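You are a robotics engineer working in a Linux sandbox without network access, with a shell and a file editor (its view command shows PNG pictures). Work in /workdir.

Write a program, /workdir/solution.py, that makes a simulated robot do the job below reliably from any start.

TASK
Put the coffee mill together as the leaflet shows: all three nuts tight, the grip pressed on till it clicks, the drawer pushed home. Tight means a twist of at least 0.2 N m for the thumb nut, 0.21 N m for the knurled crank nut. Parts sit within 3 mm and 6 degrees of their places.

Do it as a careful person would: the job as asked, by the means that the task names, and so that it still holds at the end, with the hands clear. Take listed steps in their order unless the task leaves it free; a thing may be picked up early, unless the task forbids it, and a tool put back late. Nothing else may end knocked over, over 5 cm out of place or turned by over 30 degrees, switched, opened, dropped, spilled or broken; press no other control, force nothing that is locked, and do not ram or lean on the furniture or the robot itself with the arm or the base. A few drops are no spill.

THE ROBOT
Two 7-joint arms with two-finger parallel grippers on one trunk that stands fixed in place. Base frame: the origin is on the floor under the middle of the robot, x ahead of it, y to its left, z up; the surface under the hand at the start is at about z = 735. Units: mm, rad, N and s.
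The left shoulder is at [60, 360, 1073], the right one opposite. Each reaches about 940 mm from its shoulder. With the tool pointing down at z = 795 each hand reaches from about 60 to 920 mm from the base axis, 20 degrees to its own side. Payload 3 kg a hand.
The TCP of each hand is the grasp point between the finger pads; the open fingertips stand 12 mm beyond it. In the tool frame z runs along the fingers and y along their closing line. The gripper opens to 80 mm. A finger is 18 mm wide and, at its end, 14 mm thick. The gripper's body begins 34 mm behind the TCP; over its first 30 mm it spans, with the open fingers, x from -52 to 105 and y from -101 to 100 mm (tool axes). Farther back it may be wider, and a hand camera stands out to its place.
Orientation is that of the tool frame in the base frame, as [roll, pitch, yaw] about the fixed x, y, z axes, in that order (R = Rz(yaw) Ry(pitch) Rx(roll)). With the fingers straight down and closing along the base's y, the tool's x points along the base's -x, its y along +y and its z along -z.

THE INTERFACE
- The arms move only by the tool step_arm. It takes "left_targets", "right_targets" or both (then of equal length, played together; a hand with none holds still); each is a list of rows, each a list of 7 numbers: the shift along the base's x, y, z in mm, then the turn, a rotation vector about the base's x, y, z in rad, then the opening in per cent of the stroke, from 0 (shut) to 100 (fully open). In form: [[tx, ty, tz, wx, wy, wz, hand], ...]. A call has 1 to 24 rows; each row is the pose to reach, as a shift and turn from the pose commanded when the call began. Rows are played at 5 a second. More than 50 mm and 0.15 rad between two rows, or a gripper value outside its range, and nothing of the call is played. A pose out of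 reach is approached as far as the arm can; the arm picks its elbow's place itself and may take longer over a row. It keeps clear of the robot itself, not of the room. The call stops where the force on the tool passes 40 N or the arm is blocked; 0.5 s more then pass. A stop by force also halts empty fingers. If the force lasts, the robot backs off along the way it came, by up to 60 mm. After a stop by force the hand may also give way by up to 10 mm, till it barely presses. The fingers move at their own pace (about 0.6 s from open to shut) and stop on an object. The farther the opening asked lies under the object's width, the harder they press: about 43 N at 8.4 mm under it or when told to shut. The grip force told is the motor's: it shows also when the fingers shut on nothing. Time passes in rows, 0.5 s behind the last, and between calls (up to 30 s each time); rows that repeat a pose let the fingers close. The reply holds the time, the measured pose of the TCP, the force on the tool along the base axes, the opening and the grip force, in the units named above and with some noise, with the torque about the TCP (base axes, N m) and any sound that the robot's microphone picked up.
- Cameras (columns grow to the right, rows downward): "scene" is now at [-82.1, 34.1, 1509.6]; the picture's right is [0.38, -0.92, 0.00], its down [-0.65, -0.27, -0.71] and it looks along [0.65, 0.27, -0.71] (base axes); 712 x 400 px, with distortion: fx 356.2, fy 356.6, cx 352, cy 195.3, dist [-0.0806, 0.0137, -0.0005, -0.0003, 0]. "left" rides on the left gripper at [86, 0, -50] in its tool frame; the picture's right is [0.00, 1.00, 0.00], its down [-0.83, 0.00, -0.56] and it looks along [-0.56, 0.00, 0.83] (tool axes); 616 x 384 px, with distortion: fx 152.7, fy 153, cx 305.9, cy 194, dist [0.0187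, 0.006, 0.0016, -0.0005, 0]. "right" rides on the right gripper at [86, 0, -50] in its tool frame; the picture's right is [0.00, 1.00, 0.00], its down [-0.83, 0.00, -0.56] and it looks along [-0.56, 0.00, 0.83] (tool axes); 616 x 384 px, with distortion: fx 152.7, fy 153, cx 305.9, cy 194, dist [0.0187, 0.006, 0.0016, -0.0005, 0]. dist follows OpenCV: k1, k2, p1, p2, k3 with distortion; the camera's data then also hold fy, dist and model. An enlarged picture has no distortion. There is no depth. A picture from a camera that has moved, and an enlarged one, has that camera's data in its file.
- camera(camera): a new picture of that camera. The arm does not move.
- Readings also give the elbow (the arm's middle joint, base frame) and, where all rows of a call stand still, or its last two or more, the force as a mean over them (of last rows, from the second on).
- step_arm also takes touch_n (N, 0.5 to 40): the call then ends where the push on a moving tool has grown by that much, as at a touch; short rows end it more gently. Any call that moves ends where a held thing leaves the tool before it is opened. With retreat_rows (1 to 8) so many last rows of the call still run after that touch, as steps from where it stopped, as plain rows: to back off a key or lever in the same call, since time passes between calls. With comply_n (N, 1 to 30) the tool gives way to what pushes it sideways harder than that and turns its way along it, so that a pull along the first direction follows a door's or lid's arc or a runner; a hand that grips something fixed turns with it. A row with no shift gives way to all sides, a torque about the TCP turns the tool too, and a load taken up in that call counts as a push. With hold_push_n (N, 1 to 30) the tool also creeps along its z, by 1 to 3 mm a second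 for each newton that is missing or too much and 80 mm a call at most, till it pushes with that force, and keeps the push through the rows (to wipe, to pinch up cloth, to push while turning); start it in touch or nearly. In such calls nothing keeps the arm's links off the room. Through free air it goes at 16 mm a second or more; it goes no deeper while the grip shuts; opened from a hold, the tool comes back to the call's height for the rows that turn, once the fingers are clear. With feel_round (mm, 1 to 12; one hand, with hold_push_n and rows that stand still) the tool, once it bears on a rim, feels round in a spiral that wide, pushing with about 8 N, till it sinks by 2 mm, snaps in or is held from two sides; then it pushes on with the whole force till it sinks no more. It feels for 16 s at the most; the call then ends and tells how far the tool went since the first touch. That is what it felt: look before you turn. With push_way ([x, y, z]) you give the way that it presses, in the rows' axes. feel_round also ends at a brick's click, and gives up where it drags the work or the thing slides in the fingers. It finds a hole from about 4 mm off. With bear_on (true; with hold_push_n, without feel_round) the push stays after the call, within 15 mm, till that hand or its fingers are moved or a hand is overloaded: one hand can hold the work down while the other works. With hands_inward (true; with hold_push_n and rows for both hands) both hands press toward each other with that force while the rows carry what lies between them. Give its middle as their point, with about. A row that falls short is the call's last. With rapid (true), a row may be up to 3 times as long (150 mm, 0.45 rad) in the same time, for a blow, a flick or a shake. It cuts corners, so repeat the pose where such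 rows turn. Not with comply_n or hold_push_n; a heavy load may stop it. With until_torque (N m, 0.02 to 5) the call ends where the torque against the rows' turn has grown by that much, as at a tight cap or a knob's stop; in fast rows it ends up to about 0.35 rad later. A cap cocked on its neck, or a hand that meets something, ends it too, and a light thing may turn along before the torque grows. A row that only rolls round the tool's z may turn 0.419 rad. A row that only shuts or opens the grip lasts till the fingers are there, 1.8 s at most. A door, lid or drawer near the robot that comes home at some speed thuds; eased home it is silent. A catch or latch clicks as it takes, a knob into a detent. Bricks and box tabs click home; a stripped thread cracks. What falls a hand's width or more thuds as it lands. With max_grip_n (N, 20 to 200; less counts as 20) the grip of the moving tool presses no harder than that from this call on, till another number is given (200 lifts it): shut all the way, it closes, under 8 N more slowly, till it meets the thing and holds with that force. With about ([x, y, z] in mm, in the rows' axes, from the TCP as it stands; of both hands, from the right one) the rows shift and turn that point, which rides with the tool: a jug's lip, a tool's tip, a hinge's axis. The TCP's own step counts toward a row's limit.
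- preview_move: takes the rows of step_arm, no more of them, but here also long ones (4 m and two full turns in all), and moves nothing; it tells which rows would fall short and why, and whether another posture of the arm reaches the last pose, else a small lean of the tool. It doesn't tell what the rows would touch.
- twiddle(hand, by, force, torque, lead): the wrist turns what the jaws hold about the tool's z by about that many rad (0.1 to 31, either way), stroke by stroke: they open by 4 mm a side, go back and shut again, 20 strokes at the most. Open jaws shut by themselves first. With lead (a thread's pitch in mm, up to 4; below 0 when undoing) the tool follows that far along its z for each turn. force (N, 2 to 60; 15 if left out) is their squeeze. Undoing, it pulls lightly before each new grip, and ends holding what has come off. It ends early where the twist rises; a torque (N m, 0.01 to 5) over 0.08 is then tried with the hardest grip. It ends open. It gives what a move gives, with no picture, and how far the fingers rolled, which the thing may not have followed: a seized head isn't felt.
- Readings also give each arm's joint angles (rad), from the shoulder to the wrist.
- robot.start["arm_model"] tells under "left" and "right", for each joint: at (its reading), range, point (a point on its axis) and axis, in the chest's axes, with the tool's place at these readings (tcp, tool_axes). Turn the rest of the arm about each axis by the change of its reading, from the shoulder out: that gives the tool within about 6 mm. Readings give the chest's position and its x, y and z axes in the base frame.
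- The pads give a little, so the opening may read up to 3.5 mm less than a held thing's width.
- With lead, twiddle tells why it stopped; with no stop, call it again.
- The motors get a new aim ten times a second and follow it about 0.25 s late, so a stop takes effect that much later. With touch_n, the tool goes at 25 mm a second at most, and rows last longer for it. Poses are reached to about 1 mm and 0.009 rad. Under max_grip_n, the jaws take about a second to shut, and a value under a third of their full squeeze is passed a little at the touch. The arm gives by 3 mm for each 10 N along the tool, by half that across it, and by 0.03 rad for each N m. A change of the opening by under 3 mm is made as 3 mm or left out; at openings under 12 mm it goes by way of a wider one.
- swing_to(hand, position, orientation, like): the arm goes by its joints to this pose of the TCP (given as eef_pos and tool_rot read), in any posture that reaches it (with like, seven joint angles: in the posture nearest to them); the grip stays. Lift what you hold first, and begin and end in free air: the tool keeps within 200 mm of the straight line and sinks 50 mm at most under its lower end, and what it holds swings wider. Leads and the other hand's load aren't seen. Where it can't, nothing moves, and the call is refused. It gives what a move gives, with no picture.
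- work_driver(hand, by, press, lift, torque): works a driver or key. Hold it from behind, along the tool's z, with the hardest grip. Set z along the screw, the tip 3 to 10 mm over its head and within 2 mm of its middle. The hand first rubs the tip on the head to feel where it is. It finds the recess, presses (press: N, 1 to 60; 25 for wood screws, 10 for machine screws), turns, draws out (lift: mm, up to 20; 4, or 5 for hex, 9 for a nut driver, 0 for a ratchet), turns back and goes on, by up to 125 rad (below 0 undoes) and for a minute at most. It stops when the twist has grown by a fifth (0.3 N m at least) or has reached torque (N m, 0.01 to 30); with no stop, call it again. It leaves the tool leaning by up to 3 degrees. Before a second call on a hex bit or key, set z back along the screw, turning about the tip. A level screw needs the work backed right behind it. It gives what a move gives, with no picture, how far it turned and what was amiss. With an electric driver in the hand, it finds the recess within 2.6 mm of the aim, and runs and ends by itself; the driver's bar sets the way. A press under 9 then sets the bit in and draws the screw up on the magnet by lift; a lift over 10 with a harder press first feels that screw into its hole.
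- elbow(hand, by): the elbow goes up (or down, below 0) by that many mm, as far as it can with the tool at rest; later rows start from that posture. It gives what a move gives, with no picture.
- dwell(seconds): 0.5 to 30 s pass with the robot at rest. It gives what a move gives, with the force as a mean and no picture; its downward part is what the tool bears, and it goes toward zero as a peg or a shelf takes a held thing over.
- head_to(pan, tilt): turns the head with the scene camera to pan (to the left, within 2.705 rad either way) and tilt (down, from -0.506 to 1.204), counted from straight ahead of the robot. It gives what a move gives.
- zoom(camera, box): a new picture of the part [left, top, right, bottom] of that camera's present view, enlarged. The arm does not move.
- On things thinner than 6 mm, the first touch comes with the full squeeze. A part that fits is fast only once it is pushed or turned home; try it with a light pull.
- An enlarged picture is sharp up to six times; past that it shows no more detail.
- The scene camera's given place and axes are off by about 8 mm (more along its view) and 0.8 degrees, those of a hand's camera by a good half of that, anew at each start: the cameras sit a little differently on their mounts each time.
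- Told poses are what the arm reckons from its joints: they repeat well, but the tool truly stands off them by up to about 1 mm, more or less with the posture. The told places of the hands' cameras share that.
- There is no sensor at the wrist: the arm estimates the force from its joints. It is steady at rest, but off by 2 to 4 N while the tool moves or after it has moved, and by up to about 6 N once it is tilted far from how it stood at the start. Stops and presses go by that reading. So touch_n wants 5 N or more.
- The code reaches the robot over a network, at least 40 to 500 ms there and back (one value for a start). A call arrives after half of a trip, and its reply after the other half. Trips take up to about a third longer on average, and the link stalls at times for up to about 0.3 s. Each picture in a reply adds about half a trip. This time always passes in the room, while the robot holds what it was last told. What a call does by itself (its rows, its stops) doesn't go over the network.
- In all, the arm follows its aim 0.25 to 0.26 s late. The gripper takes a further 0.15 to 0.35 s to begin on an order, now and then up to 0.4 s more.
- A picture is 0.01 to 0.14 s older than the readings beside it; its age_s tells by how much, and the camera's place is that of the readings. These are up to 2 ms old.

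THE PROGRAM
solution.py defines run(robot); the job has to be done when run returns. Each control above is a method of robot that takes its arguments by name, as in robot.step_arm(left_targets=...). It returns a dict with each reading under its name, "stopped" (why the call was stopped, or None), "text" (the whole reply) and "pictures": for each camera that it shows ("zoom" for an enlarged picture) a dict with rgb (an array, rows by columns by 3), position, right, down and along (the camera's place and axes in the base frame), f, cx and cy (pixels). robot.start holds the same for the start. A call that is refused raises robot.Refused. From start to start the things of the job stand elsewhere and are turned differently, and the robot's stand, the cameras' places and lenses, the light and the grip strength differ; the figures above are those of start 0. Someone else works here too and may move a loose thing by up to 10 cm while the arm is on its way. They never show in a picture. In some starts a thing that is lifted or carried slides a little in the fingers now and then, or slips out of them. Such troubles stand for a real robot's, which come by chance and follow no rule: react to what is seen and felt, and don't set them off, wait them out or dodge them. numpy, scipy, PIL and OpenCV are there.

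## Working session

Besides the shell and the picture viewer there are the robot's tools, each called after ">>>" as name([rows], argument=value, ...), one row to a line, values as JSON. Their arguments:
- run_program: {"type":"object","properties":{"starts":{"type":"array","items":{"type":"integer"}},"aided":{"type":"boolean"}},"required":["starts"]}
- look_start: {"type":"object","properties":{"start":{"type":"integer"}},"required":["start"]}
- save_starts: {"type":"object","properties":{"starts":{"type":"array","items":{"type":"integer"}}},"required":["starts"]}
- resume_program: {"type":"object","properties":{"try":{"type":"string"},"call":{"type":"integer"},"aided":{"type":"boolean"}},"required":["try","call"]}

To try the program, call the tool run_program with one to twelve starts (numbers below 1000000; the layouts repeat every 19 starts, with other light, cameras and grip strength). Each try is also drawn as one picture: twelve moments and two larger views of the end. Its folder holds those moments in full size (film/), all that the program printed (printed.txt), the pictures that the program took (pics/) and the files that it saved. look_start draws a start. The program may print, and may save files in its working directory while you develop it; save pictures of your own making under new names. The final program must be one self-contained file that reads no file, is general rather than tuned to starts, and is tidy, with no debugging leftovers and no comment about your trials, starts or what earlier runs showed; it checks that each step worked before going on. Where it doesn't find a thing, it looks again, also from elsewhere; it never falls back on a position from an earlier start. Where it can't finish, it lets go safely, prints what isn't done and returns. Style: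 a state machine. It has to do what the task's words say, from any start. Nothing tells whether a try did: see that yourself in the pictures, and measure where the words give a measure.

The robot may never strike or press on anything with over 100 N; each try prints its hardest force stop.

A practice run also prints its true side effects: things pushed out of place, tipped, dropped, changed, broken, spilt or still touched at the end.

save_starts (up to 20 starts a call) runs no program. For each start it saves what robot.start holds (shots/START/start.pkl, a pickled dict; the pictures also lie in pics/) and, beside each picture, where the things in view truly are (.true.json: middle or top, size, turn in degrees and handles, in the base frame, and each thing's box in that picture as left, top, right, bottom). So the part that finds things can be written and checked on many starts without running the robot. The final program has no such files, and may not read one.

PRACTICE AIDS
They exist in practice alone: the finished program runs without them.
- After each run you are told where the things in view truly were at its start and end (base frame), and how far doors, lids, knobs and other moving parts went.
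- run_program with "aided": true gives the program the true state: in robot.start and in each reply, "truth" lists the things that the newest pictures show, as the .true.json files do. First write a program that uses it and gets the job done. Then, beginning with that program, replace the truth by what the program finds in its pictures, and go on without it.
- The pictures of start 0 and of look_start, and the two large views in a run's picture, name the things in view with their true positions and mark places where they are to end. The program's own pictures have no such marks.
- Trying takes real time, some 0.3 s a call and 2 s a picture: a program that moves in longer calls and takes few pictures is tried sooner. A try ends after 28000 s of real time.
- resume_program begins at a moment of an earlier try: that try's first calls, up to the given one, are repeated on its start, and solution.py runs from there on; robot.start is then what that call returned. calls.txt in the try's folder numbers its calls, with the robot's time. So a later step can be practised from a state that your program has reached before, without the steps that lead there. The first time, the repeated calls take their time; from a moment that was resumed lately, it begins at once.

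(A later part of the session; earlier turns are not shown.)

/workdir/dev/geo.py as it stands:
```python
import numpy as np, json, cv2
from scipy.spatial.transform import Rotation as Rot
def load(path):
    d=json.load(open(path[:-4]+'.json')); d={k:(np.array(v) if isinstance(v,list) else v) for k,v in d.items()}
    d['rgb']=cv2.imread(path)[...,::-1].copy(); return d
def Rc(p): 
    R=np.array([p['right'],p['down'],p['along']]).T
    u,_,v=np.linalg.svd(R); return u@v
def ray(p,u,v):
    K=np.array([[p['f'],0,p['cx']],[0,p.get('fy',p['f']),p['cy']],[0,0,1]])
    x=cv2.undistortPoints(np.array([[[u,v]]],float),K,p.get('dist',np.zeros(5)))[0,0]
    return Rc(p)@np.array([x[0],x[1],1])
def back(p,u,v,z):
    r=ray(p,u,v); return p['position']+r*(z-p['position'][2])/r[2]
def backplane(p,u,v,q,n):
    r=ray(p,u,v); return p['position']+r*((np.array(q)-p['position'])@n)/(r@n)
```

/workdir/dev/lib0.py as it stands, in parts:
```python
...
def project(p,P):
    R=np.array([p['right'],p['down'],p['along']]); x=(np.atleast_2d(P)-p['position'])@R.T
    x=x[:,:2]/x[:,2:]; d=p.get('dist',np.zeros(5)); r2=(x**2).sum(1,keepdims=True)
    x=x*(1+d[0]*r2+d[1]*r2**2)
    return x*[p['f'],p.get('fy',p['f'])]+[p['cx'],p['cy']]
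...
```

View /tmp/a.png

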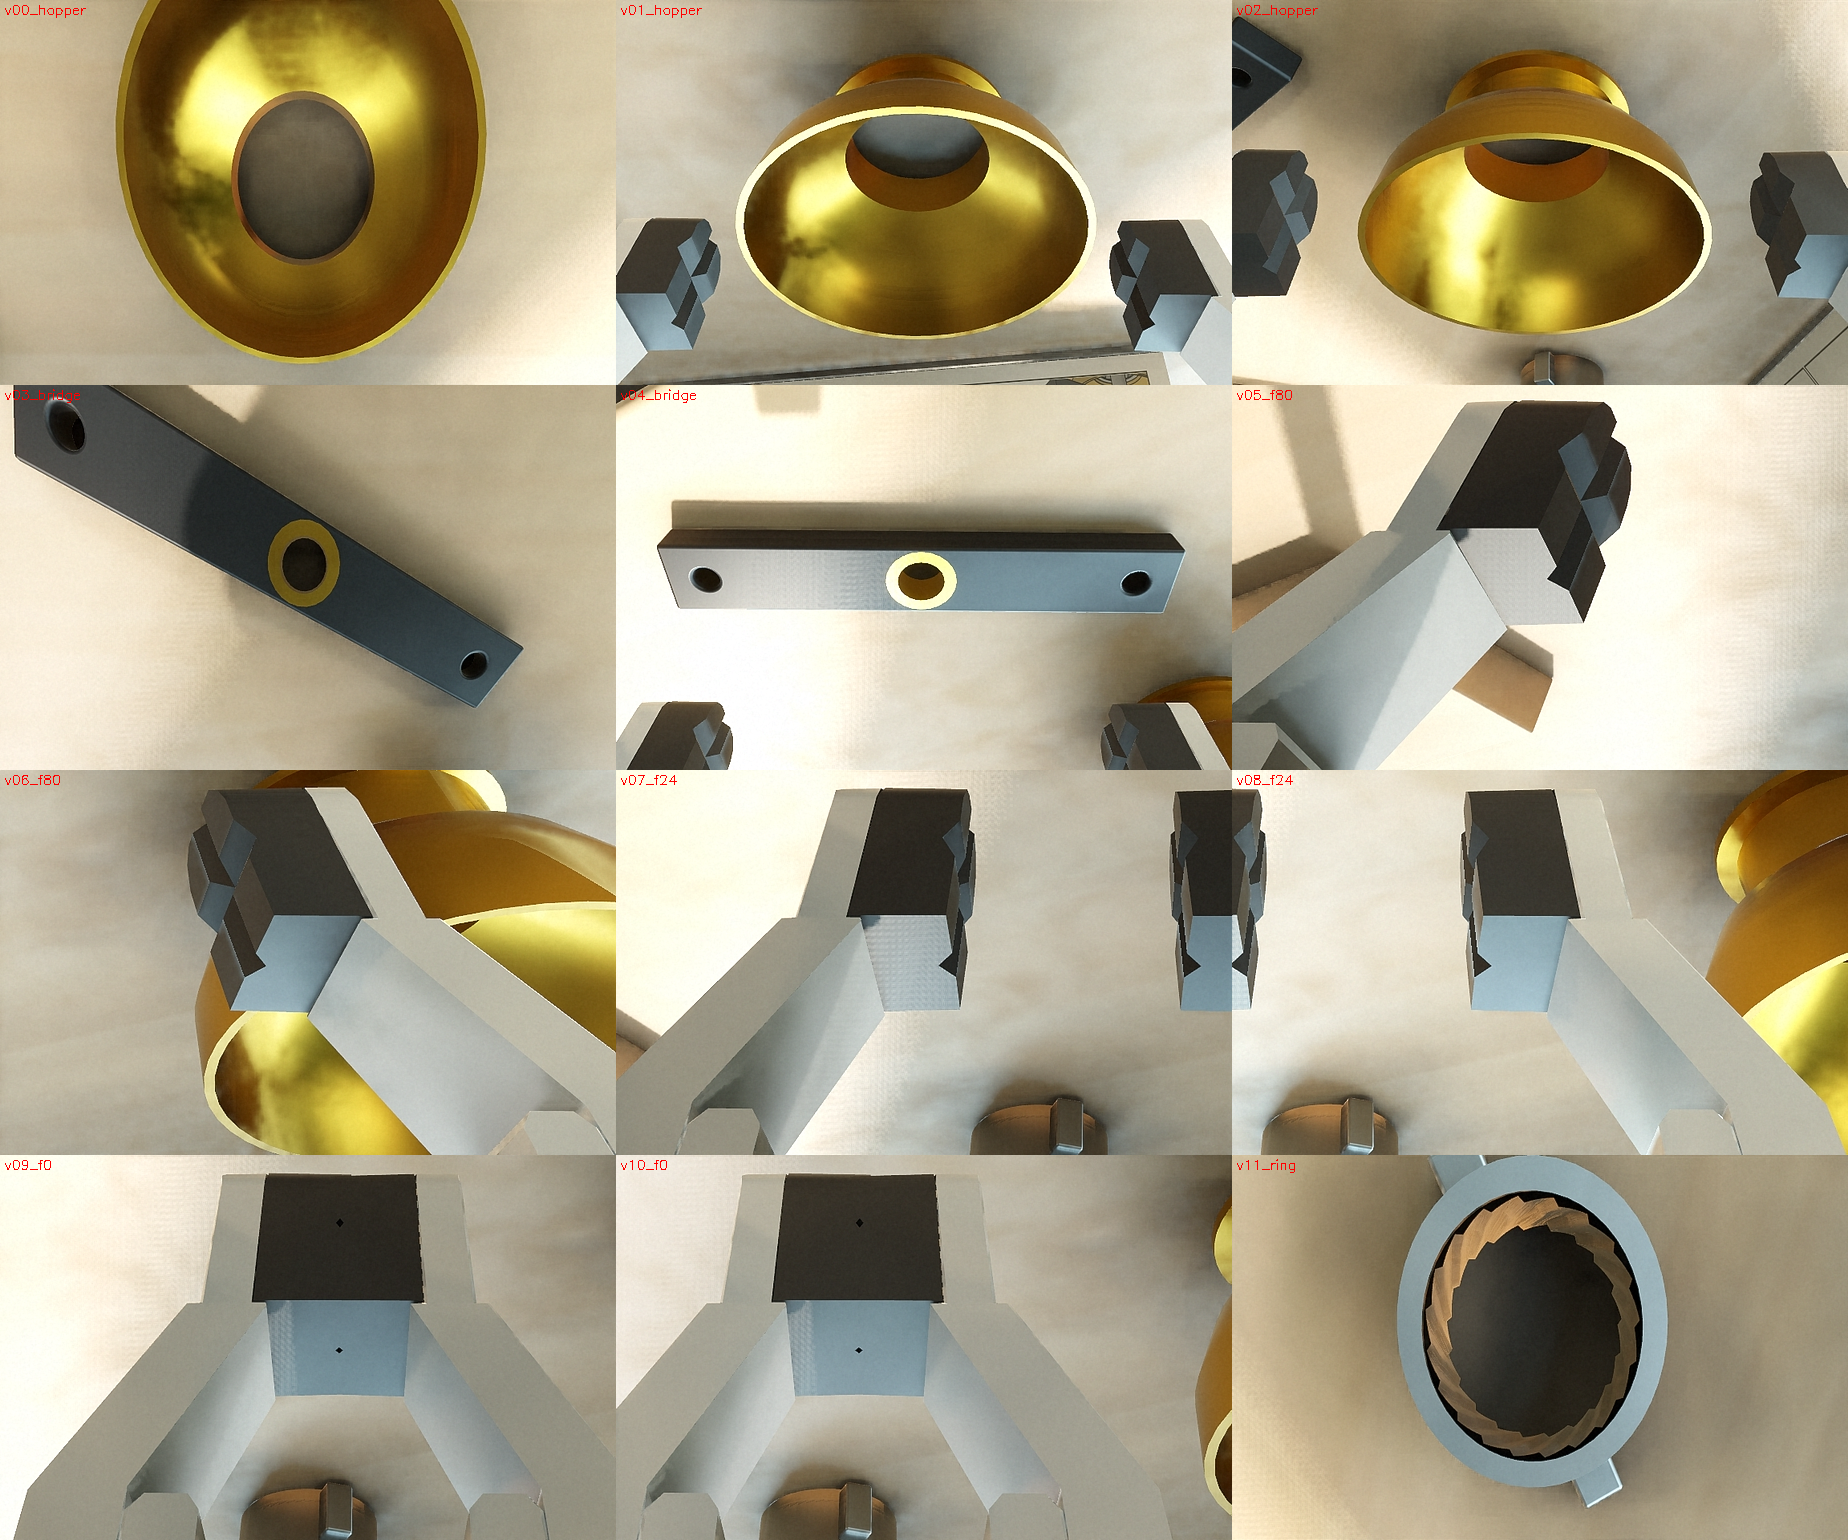

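View /tmp/b.png

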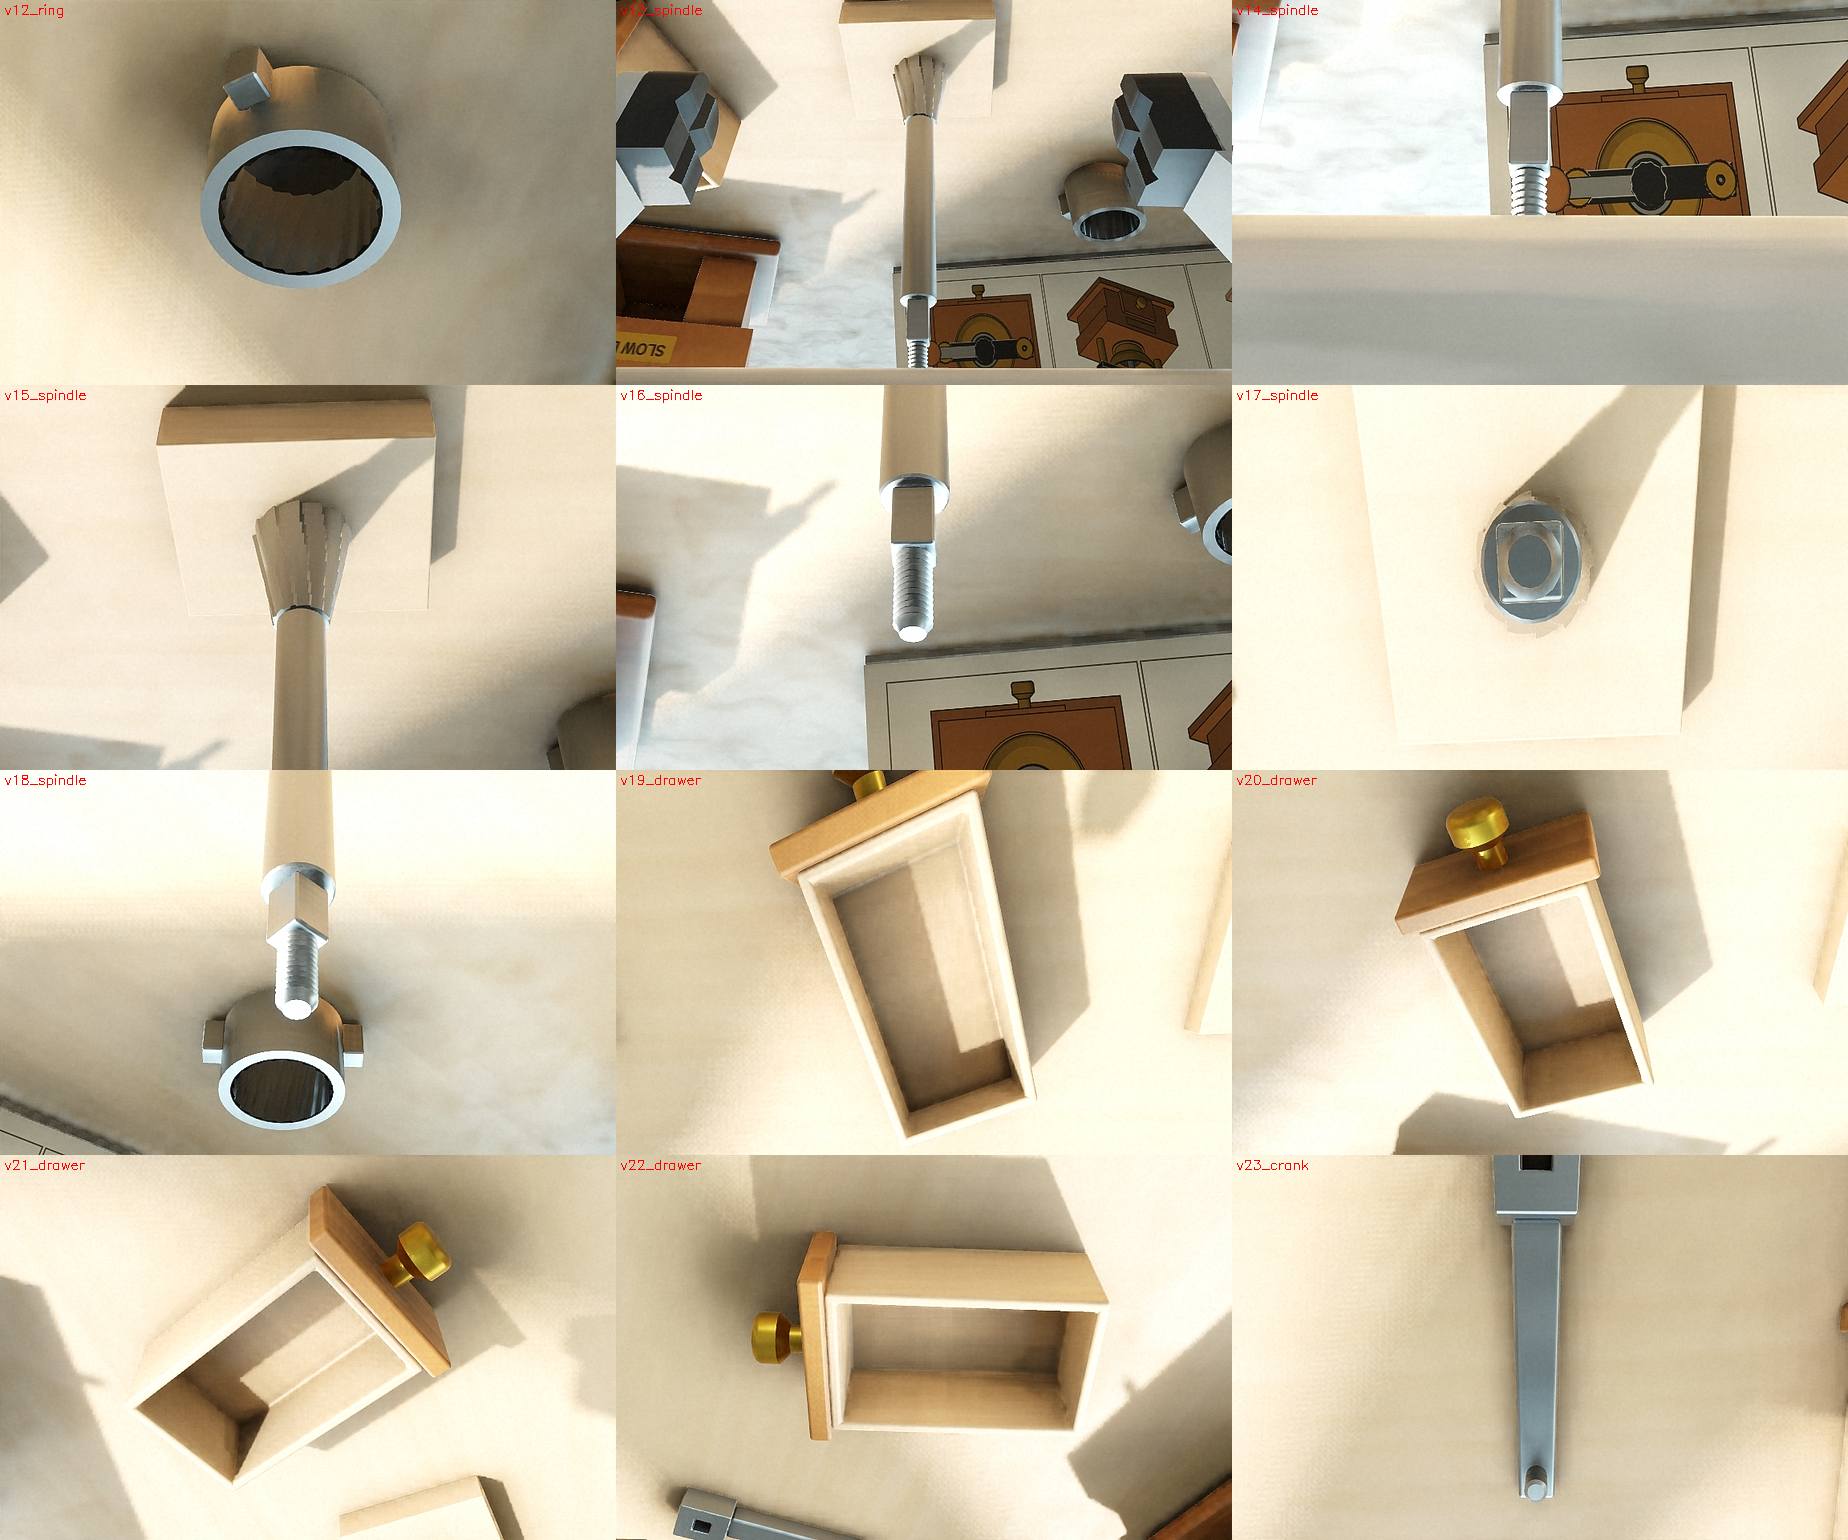

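View /tmp/c.png

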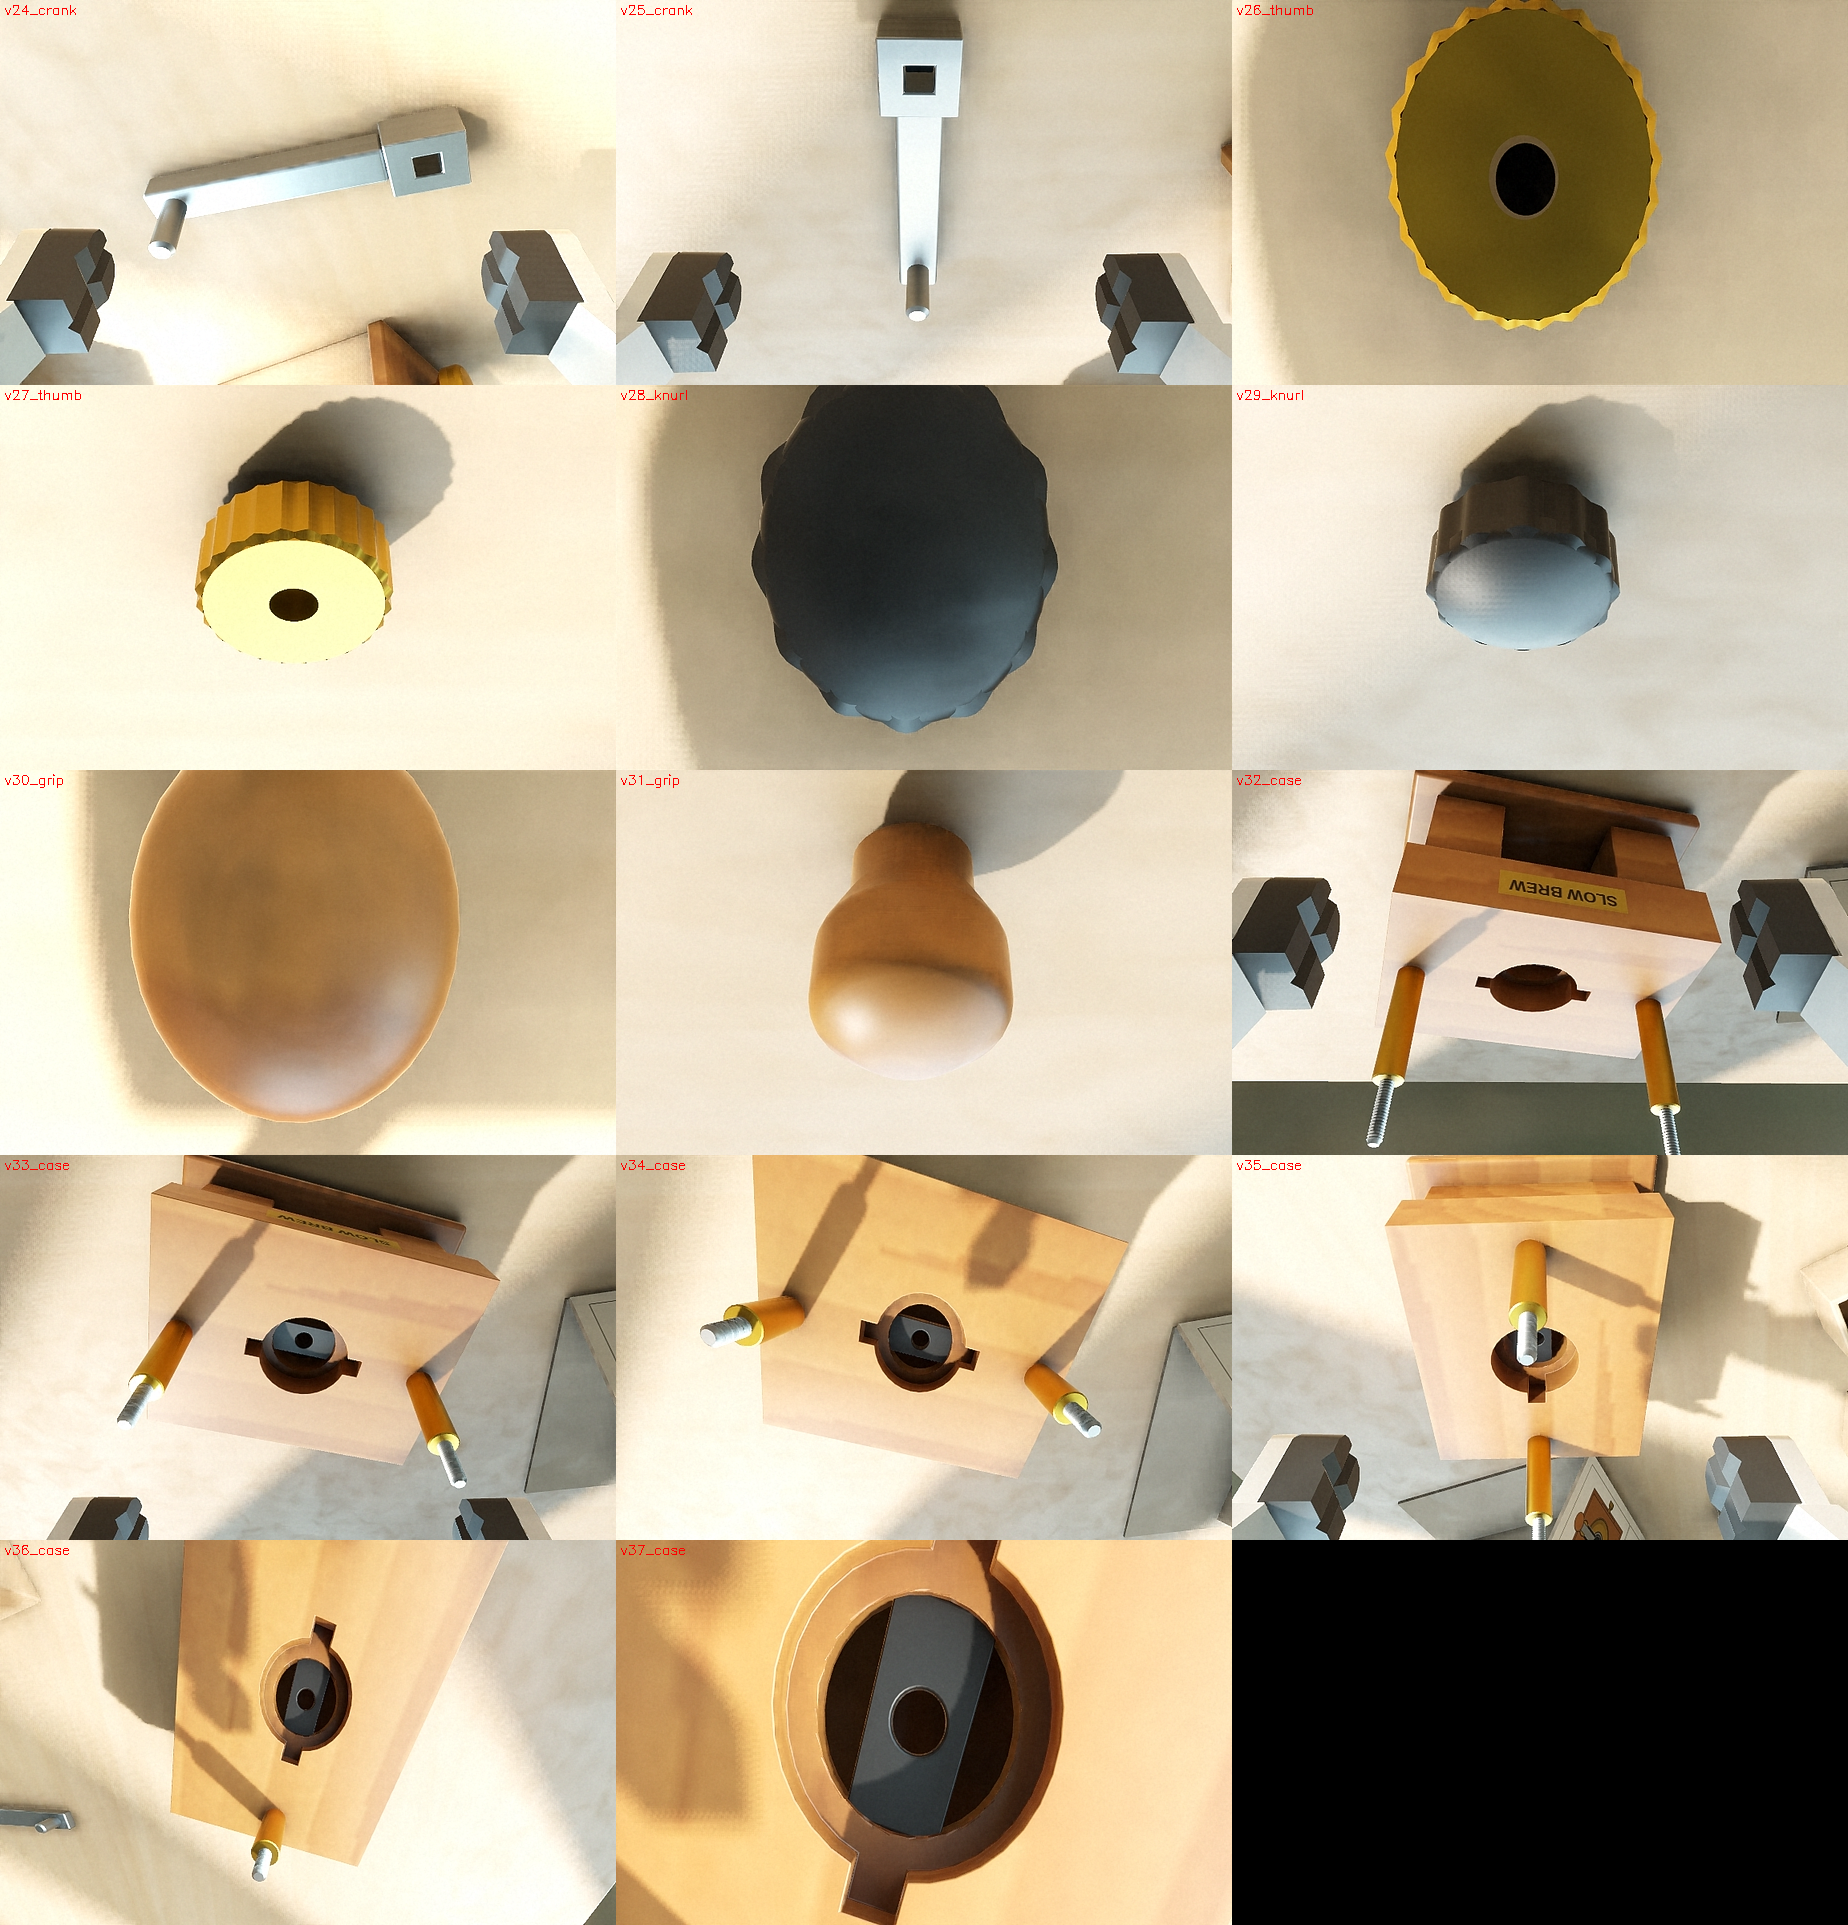

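```bash
cd /workdir; cat > dev/grid.py <<'E'
import sys,cv2,numpy as np
def grid(im,box,s,step=20):
    x0,y0,x1,y1=box
    c=cv2.resize(im[y0:y1,x0:x1],None,fx=s,fy=s,interpolation=cv2.INTER_CUBIC)
    for x in range((x0+step-1)//step*step,x1,step):
        u=int((x-x0+.5)*s); cv2.line(c,(u,0),(u,6),(0,0,255)); cv2.putText(c,str(x),(u-10,18),0,.35,(0,0,255))
        for y in range((y0+step-1)//step*step,y1,step): cv2.circle(c,(u,int((y-y0+.5)*s)),1,(0,0,255),-1)
    for y in range((y0+step-1)//step*step,y1,step):
        v=int((y-y0+.5)*s); cv2.putText(c,str(y),(2,v+4),0,.35,(0,0,255))
    return c
E
python3 - <<'E'
import sys; sys.path.insert(0,'dev')
from grid import *
a=grid(cv2.imread('runs/005_start1/v05_f80.png'),(140,0,420,260),3)
b=grid(cv2.imread('runs/005_start1/v07_f24.png'),(140,0,420,260),3)
cv2.imwrite('/tmp/a.png',np.hstack([a,b]))
E
```

```text
(no output)
```

View /tmp/a.png

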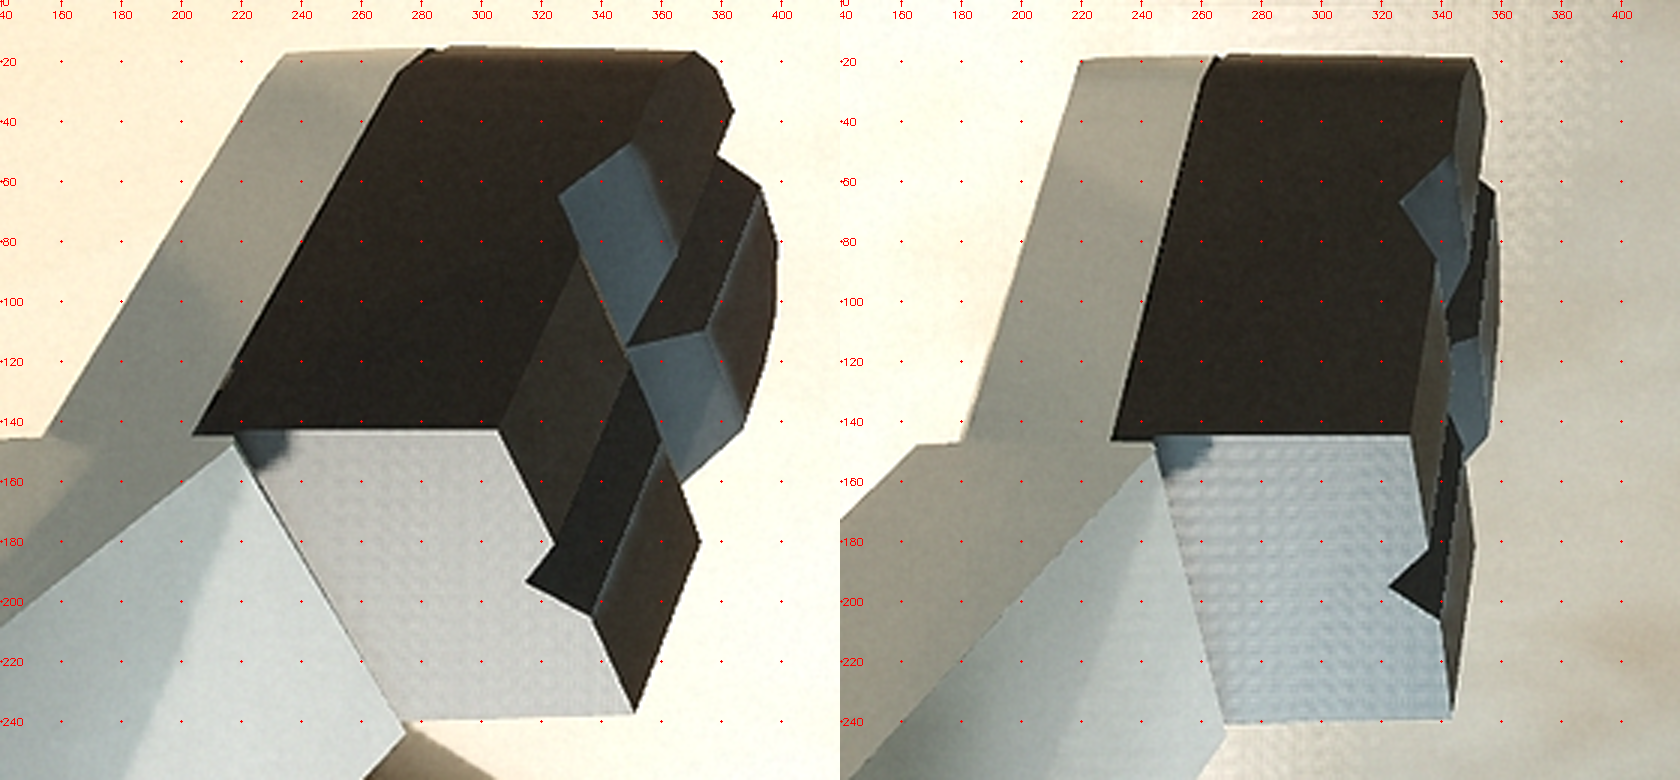

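```bash
cd /workdir; python3 - <<'E'
import sys; sys.path.insert(0,'dev')
from geo import *
import pickle
L=pickle.load(open('runs/005_start1/log.pkl','rb'))
pts=dict(A=((305.5,142.5),(329.5,144.3)),B=((324.5,181),(335.5,182.5)),C=((314.5,193.3),(322.5,195)),D=((337,205),(339.5,206.5)),E=((351,237.5),(343.5,239)),F=((273,239.5),(268,241)),G=((203.5,144.3),(230,146.3)),H=((325.7,65),(326,66.5)),I=((349,47),(343.5,50)),J=((371,17),(350,18.5)),K=((235,17.5),(220,19.5)),L=((154,145.5),(180,147.3)),M=((217,148),(244.5,150)),N=((275,243.5),(268,245)),O=((281,16),(264,19)))
R0=np.array([[0,1,0],[-.8265,0,-.563],[-.563,0,.8265]]).T
for k,(a,b) in pts.items():
    A=[];B=[]
    for p,uv in ((L[5],a),(L[7],b)):
        w=p['last']['left_grip_width']/2
        o=np.array([86,w,-50.6]); r=R0@[(uv[0]-p['cx'])/p['f'],(uv[1]-p['cy'])/p['f'],1]; r/=np.linalg.norm(r)
        M=np.eye(3)-np.outer(r,r); A.append(M);B.append(M@o)
    x=np.linalg.lstsq(np.vstack(A),np.concatenate(B),rcond=None); print(k,x[0].round(2),np.sqrt(x[1]).round(3))
print(L[5]['last']['left_grip_width'],L[7]['last']['left_grip_width'],L[9]['last']['left_grip_width'],L[9]['last']['left_grip_force'])
E
```

```text
A [10.32 -1.6  -2.68] [0.051]
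B [ 3.68 -1.62 -2.64] [0.049]
C [ 1.75 -3.09 -2.83] [0.068]
D [-0.9  -1.62 -2.56] [0.06]
E [-7.05 -1.7  -2.7 ] [0.076]
F [-6.5  -9.63 -3.19] [0.076]
G [ 10.66 -10.99  -3.09] [0.064]
H [10.35 -3.16  6.06] [0.001]
I [10.29 -1.6   8.27] [0.1]
J [ 8.43 -1.71 13.89] [0.023]
K [  9.94 -15.84  12.54] [0.016]
L [ 10.36 -15.83  -3.02] [0.052]
M [10.64 -9.53 -3.46] [0.065]
N [-7.56 -9.79 -3.07] [0.078]
O [  9.55 -11.1   13.  ] [0.091]
80.1 23.8 0.0 34.8
```

```bash
cd /workdir; cat > dev/eng.py <<'E'
import numpy as np, cv2
from scipy.spatial.transform import Rotation

def rot(v): return Rotation.from_rotvec(v).as_matrix()
def rotvec(R): return Rotation.from_matrix(R).as_rotvec()
def pose(p=(0,0,0),R=None):
    T=np.eye(4); T[:3,3]=p
    if R is not None: T[:3,:3]=R
    return T
def flat(x,y,z,yaw=0.): return pose((x,y,z),rot((0,0,yaw)))
def inv(T):
    return pose(-T[:3,:3].T@T[:3,3],T[:3,:3].T)
def apply(T,P): return np.asarray(P)@T[:3,:3].T+T[:3,3]
def step(v): return pose(v[:3],rot(v[3:]))

def line(a,b,gap):
    a,b=np.asarray(a,float),np.asarray(b,float); L=np.linalg.norm(b-a)
    n=max(1,int(round(L/gap))); t=(np.arange(n)[:,None]+.5)/n
    return np.hstack([a+t*(b-a),np.tile((b-a)/max(L,1e-9),(n,1))])

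class Box:
    def __init__(s,x,y,z,hole=False):
        s.lo,s.hi=np.array([x,y,z],float).T; s.hole=hole
    def dist(s,P):
        d=np.maximum(s.lo-P,P-s.hi); return np.maximum(np.maximum(d[...,0],d[...,1]),d[...,2])
    def edges(s,eye,gap):
        out=[]; ends=np.array([s.lo,s.hi])
        for k in range(3):
            for i in (0,1):
                for j in (0,1):
                    a=s.lo.copy(); a[(k+1)%3]=ends[i,(k+1)%3]; a[(k+2)%3]=ends[j,(k+2)%3]
                    b=a.copy(); b[k]=s.hi[k]; out.append(line(a,b,gap))
        return out

class Lathe:
    def __init__(s,profile,at=None,hole=False,smooth=()):
        s.r,s.z=np.array(profile,float).T; s.at=np.eye(4) if at is None else at; s.hole=hole; s.smooth=smooth
        s.back=inv(s.at)
    def dist(s,P):
        P=apply(s.back,P); z=P[...,2]
        return np.maximum(np.hypot(P[...,0],P[...,1])-np.interp(z,s.z+1e-6*np.arange(len(s.z)),s.r),np.maximum(s.z[0]-z,z-s.z[-1]))
    def edges(s,eye,gap):
        e=apply(s.back,eye); rho,az=np.hypot(e[0],e[1]),np.arctan2(e[1],e[0])
        r,z=np.r_[0,s.r,0],np.r_[s.z[0],s.z,s.z[-1]]; nr,nz=np.diff(z),-np.diff(r); out=[]
        for i in range(1,len(r)-1):
            n=max(10,int(2*np.pi*r[i]/gap)); a=(np.arange(n)+.5)*2*np.pi/n
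            if i-1 in s.smooth:
                facing=[nr[k]*(rho*np.cos(a-az)-r[i])+nz[k]*(e[2]-z[i])>0 for k in (i-1,i)]
                a=a[facing[0]!=facing[1]]
            c,si=np.cos(a),np.sin(a)
            out.append(np.c_[r[i]*c,r[i]*si,z[i]+0*c,-si,c,0*c])
            if nr[i]>0 and not s.hole:
                k=(r[i]-nz[i]*(e[2]-z[i])/nr[i])/max(rho,1e-6)
                if abs(k)<1:
                    for a in (az-np.arccos(k),az+np.arccos(k)):
                        out.append(line(*[(r[j]*np.cos(a),r[j]*np.sin(a),z[j]) for j in (i,i+1)],gap))
        return [np.hstack([apply(s.at,o[:,:3]),o[:,3:]@s.at[:3,:3].T]) for o in out]

class Model:
    def __init__(s,*prims,extra=(),inserts=()):
        s.prims=prims; s.inserts=inserts; s.extra=extra
    def dist(s,P):
        d=np.min([p.dist(P) for p in s.prims if not p.hole],0)
        for p in s.prims:
            if p.hole: d=np.maximum(d,-p.dist(P))
        for p in s.inserts: d=np.minimum(d,p.dist(P))
        return d
    def edges(s,eye,gap):
        E=np.vstack([e for p in (*s.prims,*s.inserts) for e in p.edges(eye,gap)])
        E=E[abs(s.dist(E[:,:3]))<.05]
        return E[~s.hides(E[:,:3],eye)]
    def hides(s,P,eye):
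        d=eye-P; d/=np.linalg.norm(d,axis=1)[:,None]
        t=np.r_[np.arange(.5,6,.5),np.arange(6,160,1.2)]
        return (s.dist(P[:,None]+d[:,None]*t[:,None])<-.1).any(1)

class View:
    def __init__(s,pic,T=None):
        s.f=np.array([pic['f'],pic.get('fy',pic['f'])]); s.c=np.array([pic['cx'],pic['cy']])
        u,_,v=np.linalg.svd(np.array([pic['right'],pic['down'],pic['along']]).T)
        s.told=pose(pic['position'],u@v); s.T=s.told if T is None else T
        s.rgb=pic['rgb']; s.img=cv2.GaussianBlur(s.rgb.astype(np.float32),(0,0),.7)
    def project(s,P,T=None):
        q=apply(inv(s.T if T is None else T),P); return q[...,:2]/q[...,2:]*s.f+s.c
    def sample(s,uv):
        uv=uv.astype(np.float32); return cv2.remap(s.img,uv[...,0],uv[...,1],cv2.INTER_CUBIC,borderMode=cv2.BORDER_REPLICATE)
    def normals(s,E,T=None):
        uv=s.project(E[:,:3],T); t=s.project(E[:,:3]+.1*E[:,3:],T)-uv; t/=np.linalg.norm(t,axis=1)[:,None]+1e-12
        return uv,np.c_[t[:,1],-t[:,0]]
    def search(s,uv,n,reach):
        d=np.arange(-reach-1,reach+1.01,.5); t=np.c_[-n[:,1],n[:,0]]
        I=np.mean([s.sample(uv[:,None]+n[:,None]*d[:,None]+k*t[:,None]) for k in (-1.5,0,1.5)],0)
        g=np.linalg.norm(I[:,2:]-I[:,:-2],axis=2); d=d[1:-1]
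        a,b,c=g[:,:-2],g[:,1:-1],g[:,2:]
        peak=(b>a)&(b>=c)&(b>3)
        off=d[1:-1]+.25*(a-c)/np.minimum(a-2*b+c,-1e-6)*peak
        sc=peak*b/(b+15)*np.exp(-.5*(off/(.6*reach))**2)
        k=sc.argmax(1); i=np.arange(len(k))
        ok=(uv>3).all(1)&(uv<np.array(s.img.shape[1::-1])-4).all(1)
        return off[i,k],b[i,k]*peak[i,k]*ok
def draw(view,P,s=2,col=(255,0,255),im=None):
    if im is None: im=cv2.resize(view.rgb[...,::-1],None,fx=s,fy=s,interpolation=cv2.INTER_CUBIC)
    for u in view.project(P):
        if abs(u).max()<5000: cv2.circle(im,(int((u[0]+.5)*s*8-4),int((u[1]+.5)*s*8-4)),8,col,-1,cv2.LINE_AA,3)
    return im
E
cat > dev/meas.py <<'E'
import sys; sys.path.insert(0,'/workdir/dev'); sys.path.insert(0,'/workdir')
from eng import *
import pickle
from scipy.optimize import least_squares
from scipy.spatial import cKDTree
NOM=pose([86,0,-50.6],np.array([[0,1,0],[-.8265,0,-.563],[-.563,0,.8265]]).T)
u,_,v=np.linalg.svd(NOM[:3,:3]); NOM[:3,:3]=u@v
def tool(l,h): return pose(l[h+'_eef_pos'],Rotation.from_euler('xyz',l[h+'_tool_rot']).as_matrix())
def padlines(w,d):
    X,Z0=d['X'],d['Z0']; ZG=d['ZG']; G=d['G']; D=d['D']
    A=(X,0,Z0);B=(G,0,Z0);C=(0,D,Z0);Dd=(-G,0,Z0);E=(-X,0,Z0);F=(-X,7,Z0);M=(X,7.,Z0)
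    H=(X,D,ZG);I=(X,0,ZG+G);I2=(X,0,ZG-G)
    segs=[(M,A),(A,B),(B,C),(C,Dd),(Dd,E),(E,F),(H,I),(H,I2),((d['TX'],.5,d['TZ']),(d['TX'],8,d['TZ'])),
          ((X,d['PY'],Z0+1),(X,d['PY'],9)),((X,d['FY'],Z0+1),(X,d['FY'],9)),((-X,0,Z0),(-X,0,ZG-G))]
    out=[]
    for sgn in (-1,1):
        for a,b in segs:
            a=np.array(a,float);b=np.array(b,float); a[1]=sgn*(a[1]+w/2); b[1]=sgn*(b[1]+w/2)
            u=(b-a)/np.linalg.norm(b-a)
            out.append(line(a+.3*u,b-.3*u,.45))
    return np.vstack(out)
if __name__=='__main__':
    L=pickle.load(open('/workdir/runs/005_start1/log.pkl','rb'))
    d=dict(X=8.7,Z0=-5.4,ZG=3.4,G=2.3,D=1.5,TX=7.4,TZ=11.3,PY=9.4,FY=14.2)
    free=['X','ZG','G','D','TX','PY','FY']
    V=[(View(L[i]),L[i]['last']['left_grip_width']) for i in (5,6,7,8)]
    x=np.r_[-1.6,1.6,-2.7,0,0,0,[d[k] for k in free],0,0]
    def cam(x): return step(x[:6])@NOM
    def E(x,w): return padlines(w+x[-1 if w>50 else -2],{**d,**dict(zip(free,x[6:]))})
    for reach in (8,6,4,3,2,2):
        obs=[]
        for v,w in V:
            e=E(x,w); uv,n=v.normals(e,cam(x)); off,g=v.search(uv,n,reach); ok=g>8
            obs.append((uv[ok]+n[ok]*off[ok,None],np.nonzero(ok)[0],len(e)))
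        def res(x):
            r=[]
            for (v,w),(t,i,_) in zip(V,obs):
                uv,n=v.normals(E(x,w),cam(x)); k=cKDTree(uv).query(t)[1]; r.append(((t-uv[k])*n[k]).sum(1))
            return np.r_[np.concatenate(r),x[-2:]*10]
        s=least_squares(res,x,loss='cauchy',f_scale=.3,diff_step=None,x_scale='jac'); x=s.x
        print(reach,x[:3].round(2),np.degrees(x[3:6]).round(3),dict(zip(free,x[6:].round(2))),x[-2:].round(2),np.median(abs(s.fun)),len(s.fun))
    print(np.sqrt(np.diag(np.linalg.inv(s.jac.T@s.jac)))*.3)
    print(cam(x))
    ims=[]
    for v,w in V:
        v.T=cam(x); ims.append(draw(v,E(x,w)[:,:3],3)[:800,400:1300])
    cv2.imwrite('/tmp/a.png',np.hstack([ims[1],ims[2]]))
E
python3 dev/meas.py
```

```text
8 [-1.6  1.6 -2.7] [ 0.  0. -0.] {'X': np.float64(8.7), 'ZG': np.float64(3.4), 'G': np.float64(2.3), 'D': np.float64(1.5), 'TX': np.float64(6.74), 'PY': np.float64(9.4), 'FY': np.float64(14.2)} [-0. -0.] 1.0573206670084108 781
6 [-1.22  1.74 -2.8 ] [ 0.055 -0.07  -0.223] {'X': np.float64(8.8), 'ZG': np.float64(3.39), 'G': np.float64(2.2), 'D': np.float64(1.57), 'TX': np.float64(6.9), 'PY': np.float64(9.54), 'FY': np.float64(14.28)} [-0.15  0.  ] 0.2199338511759151 784
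4 [-1.21  1.74 -2.8 ] [ 0.043 -0.076 -0.239] {'X': np.float64(8.8), 'ZG': np.float64(3.39), 'G': np.float64(2.19), 'D': np.float64(1.57), 'TX': np.float64(6.9), 'PY': np.float64(9.53), 'FY': np.float64(14.27)} [-0.14  0.  ] 0.22304795440933292 784
3 [-1.21  1.74 -2.8 ] [ 0.042 -0.079 -0.242] {'X': np.float64(8.8), 'ZG': np.float64(3.38), 'G': np.float64(2.19), 'D': np.float64(1.57), 'TX': np.float64(6.9), 'PY': np.float64(9.53), 'FY': np.float64(14.26)} [-0.14  0.  ] 0.21625003954600863 783
2 [-1.23  1.75 -2.8 ] [ 0.038 -0.081 -0.248] {'X': np.float64(8.8), 'ZG': np.float64(3.38), 'G': np.float64(2.19), 'D': np.float64(1.57), 'TX': np.float64(6.89), 'PY': np.float64(9.51), 'FY': np.float64(14.23)} [-0.14  0.  ] 0.2113910630004278 781
2 [-1.23  1.75 -2.8 ] [ 0.037 -0.074 -0.251] {'X': np.float64(8.8), 'ZG': np.float64(3.38), 'G': np.float64(2.19), 'D': np.float64(1.57), 'TX': np.float64(6.89), 'PY': np.float64(9.51), 'FY': np.float64(14.23)} [-0.15  0.  ] 0.20950243992020184 779
[0.03462643 0.00335456 0.01963147 0.00015147 0.00075984 0.00019302
 0.01304763 0.01322203 0.02427028 0.01625872 0.01850503 0.01240342
 0.01275197 0.01256257 0.03015548]
[[ 4.37301409e-03 -8.25734724e-01 -5.64041703e-01  8.48388953e+01]
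 [ 9.99990230e-01  3.97495826e-03  1.93374054e-03  1.40277053e+00]
 [ 6.45285515e-04 -5.64044648e-01  8.25744039e-01 -5.32848976e+01]
 [ 0.00000000e+00  0.00000000e+00  0.00000000e+00  1.00000000e+00]]
```

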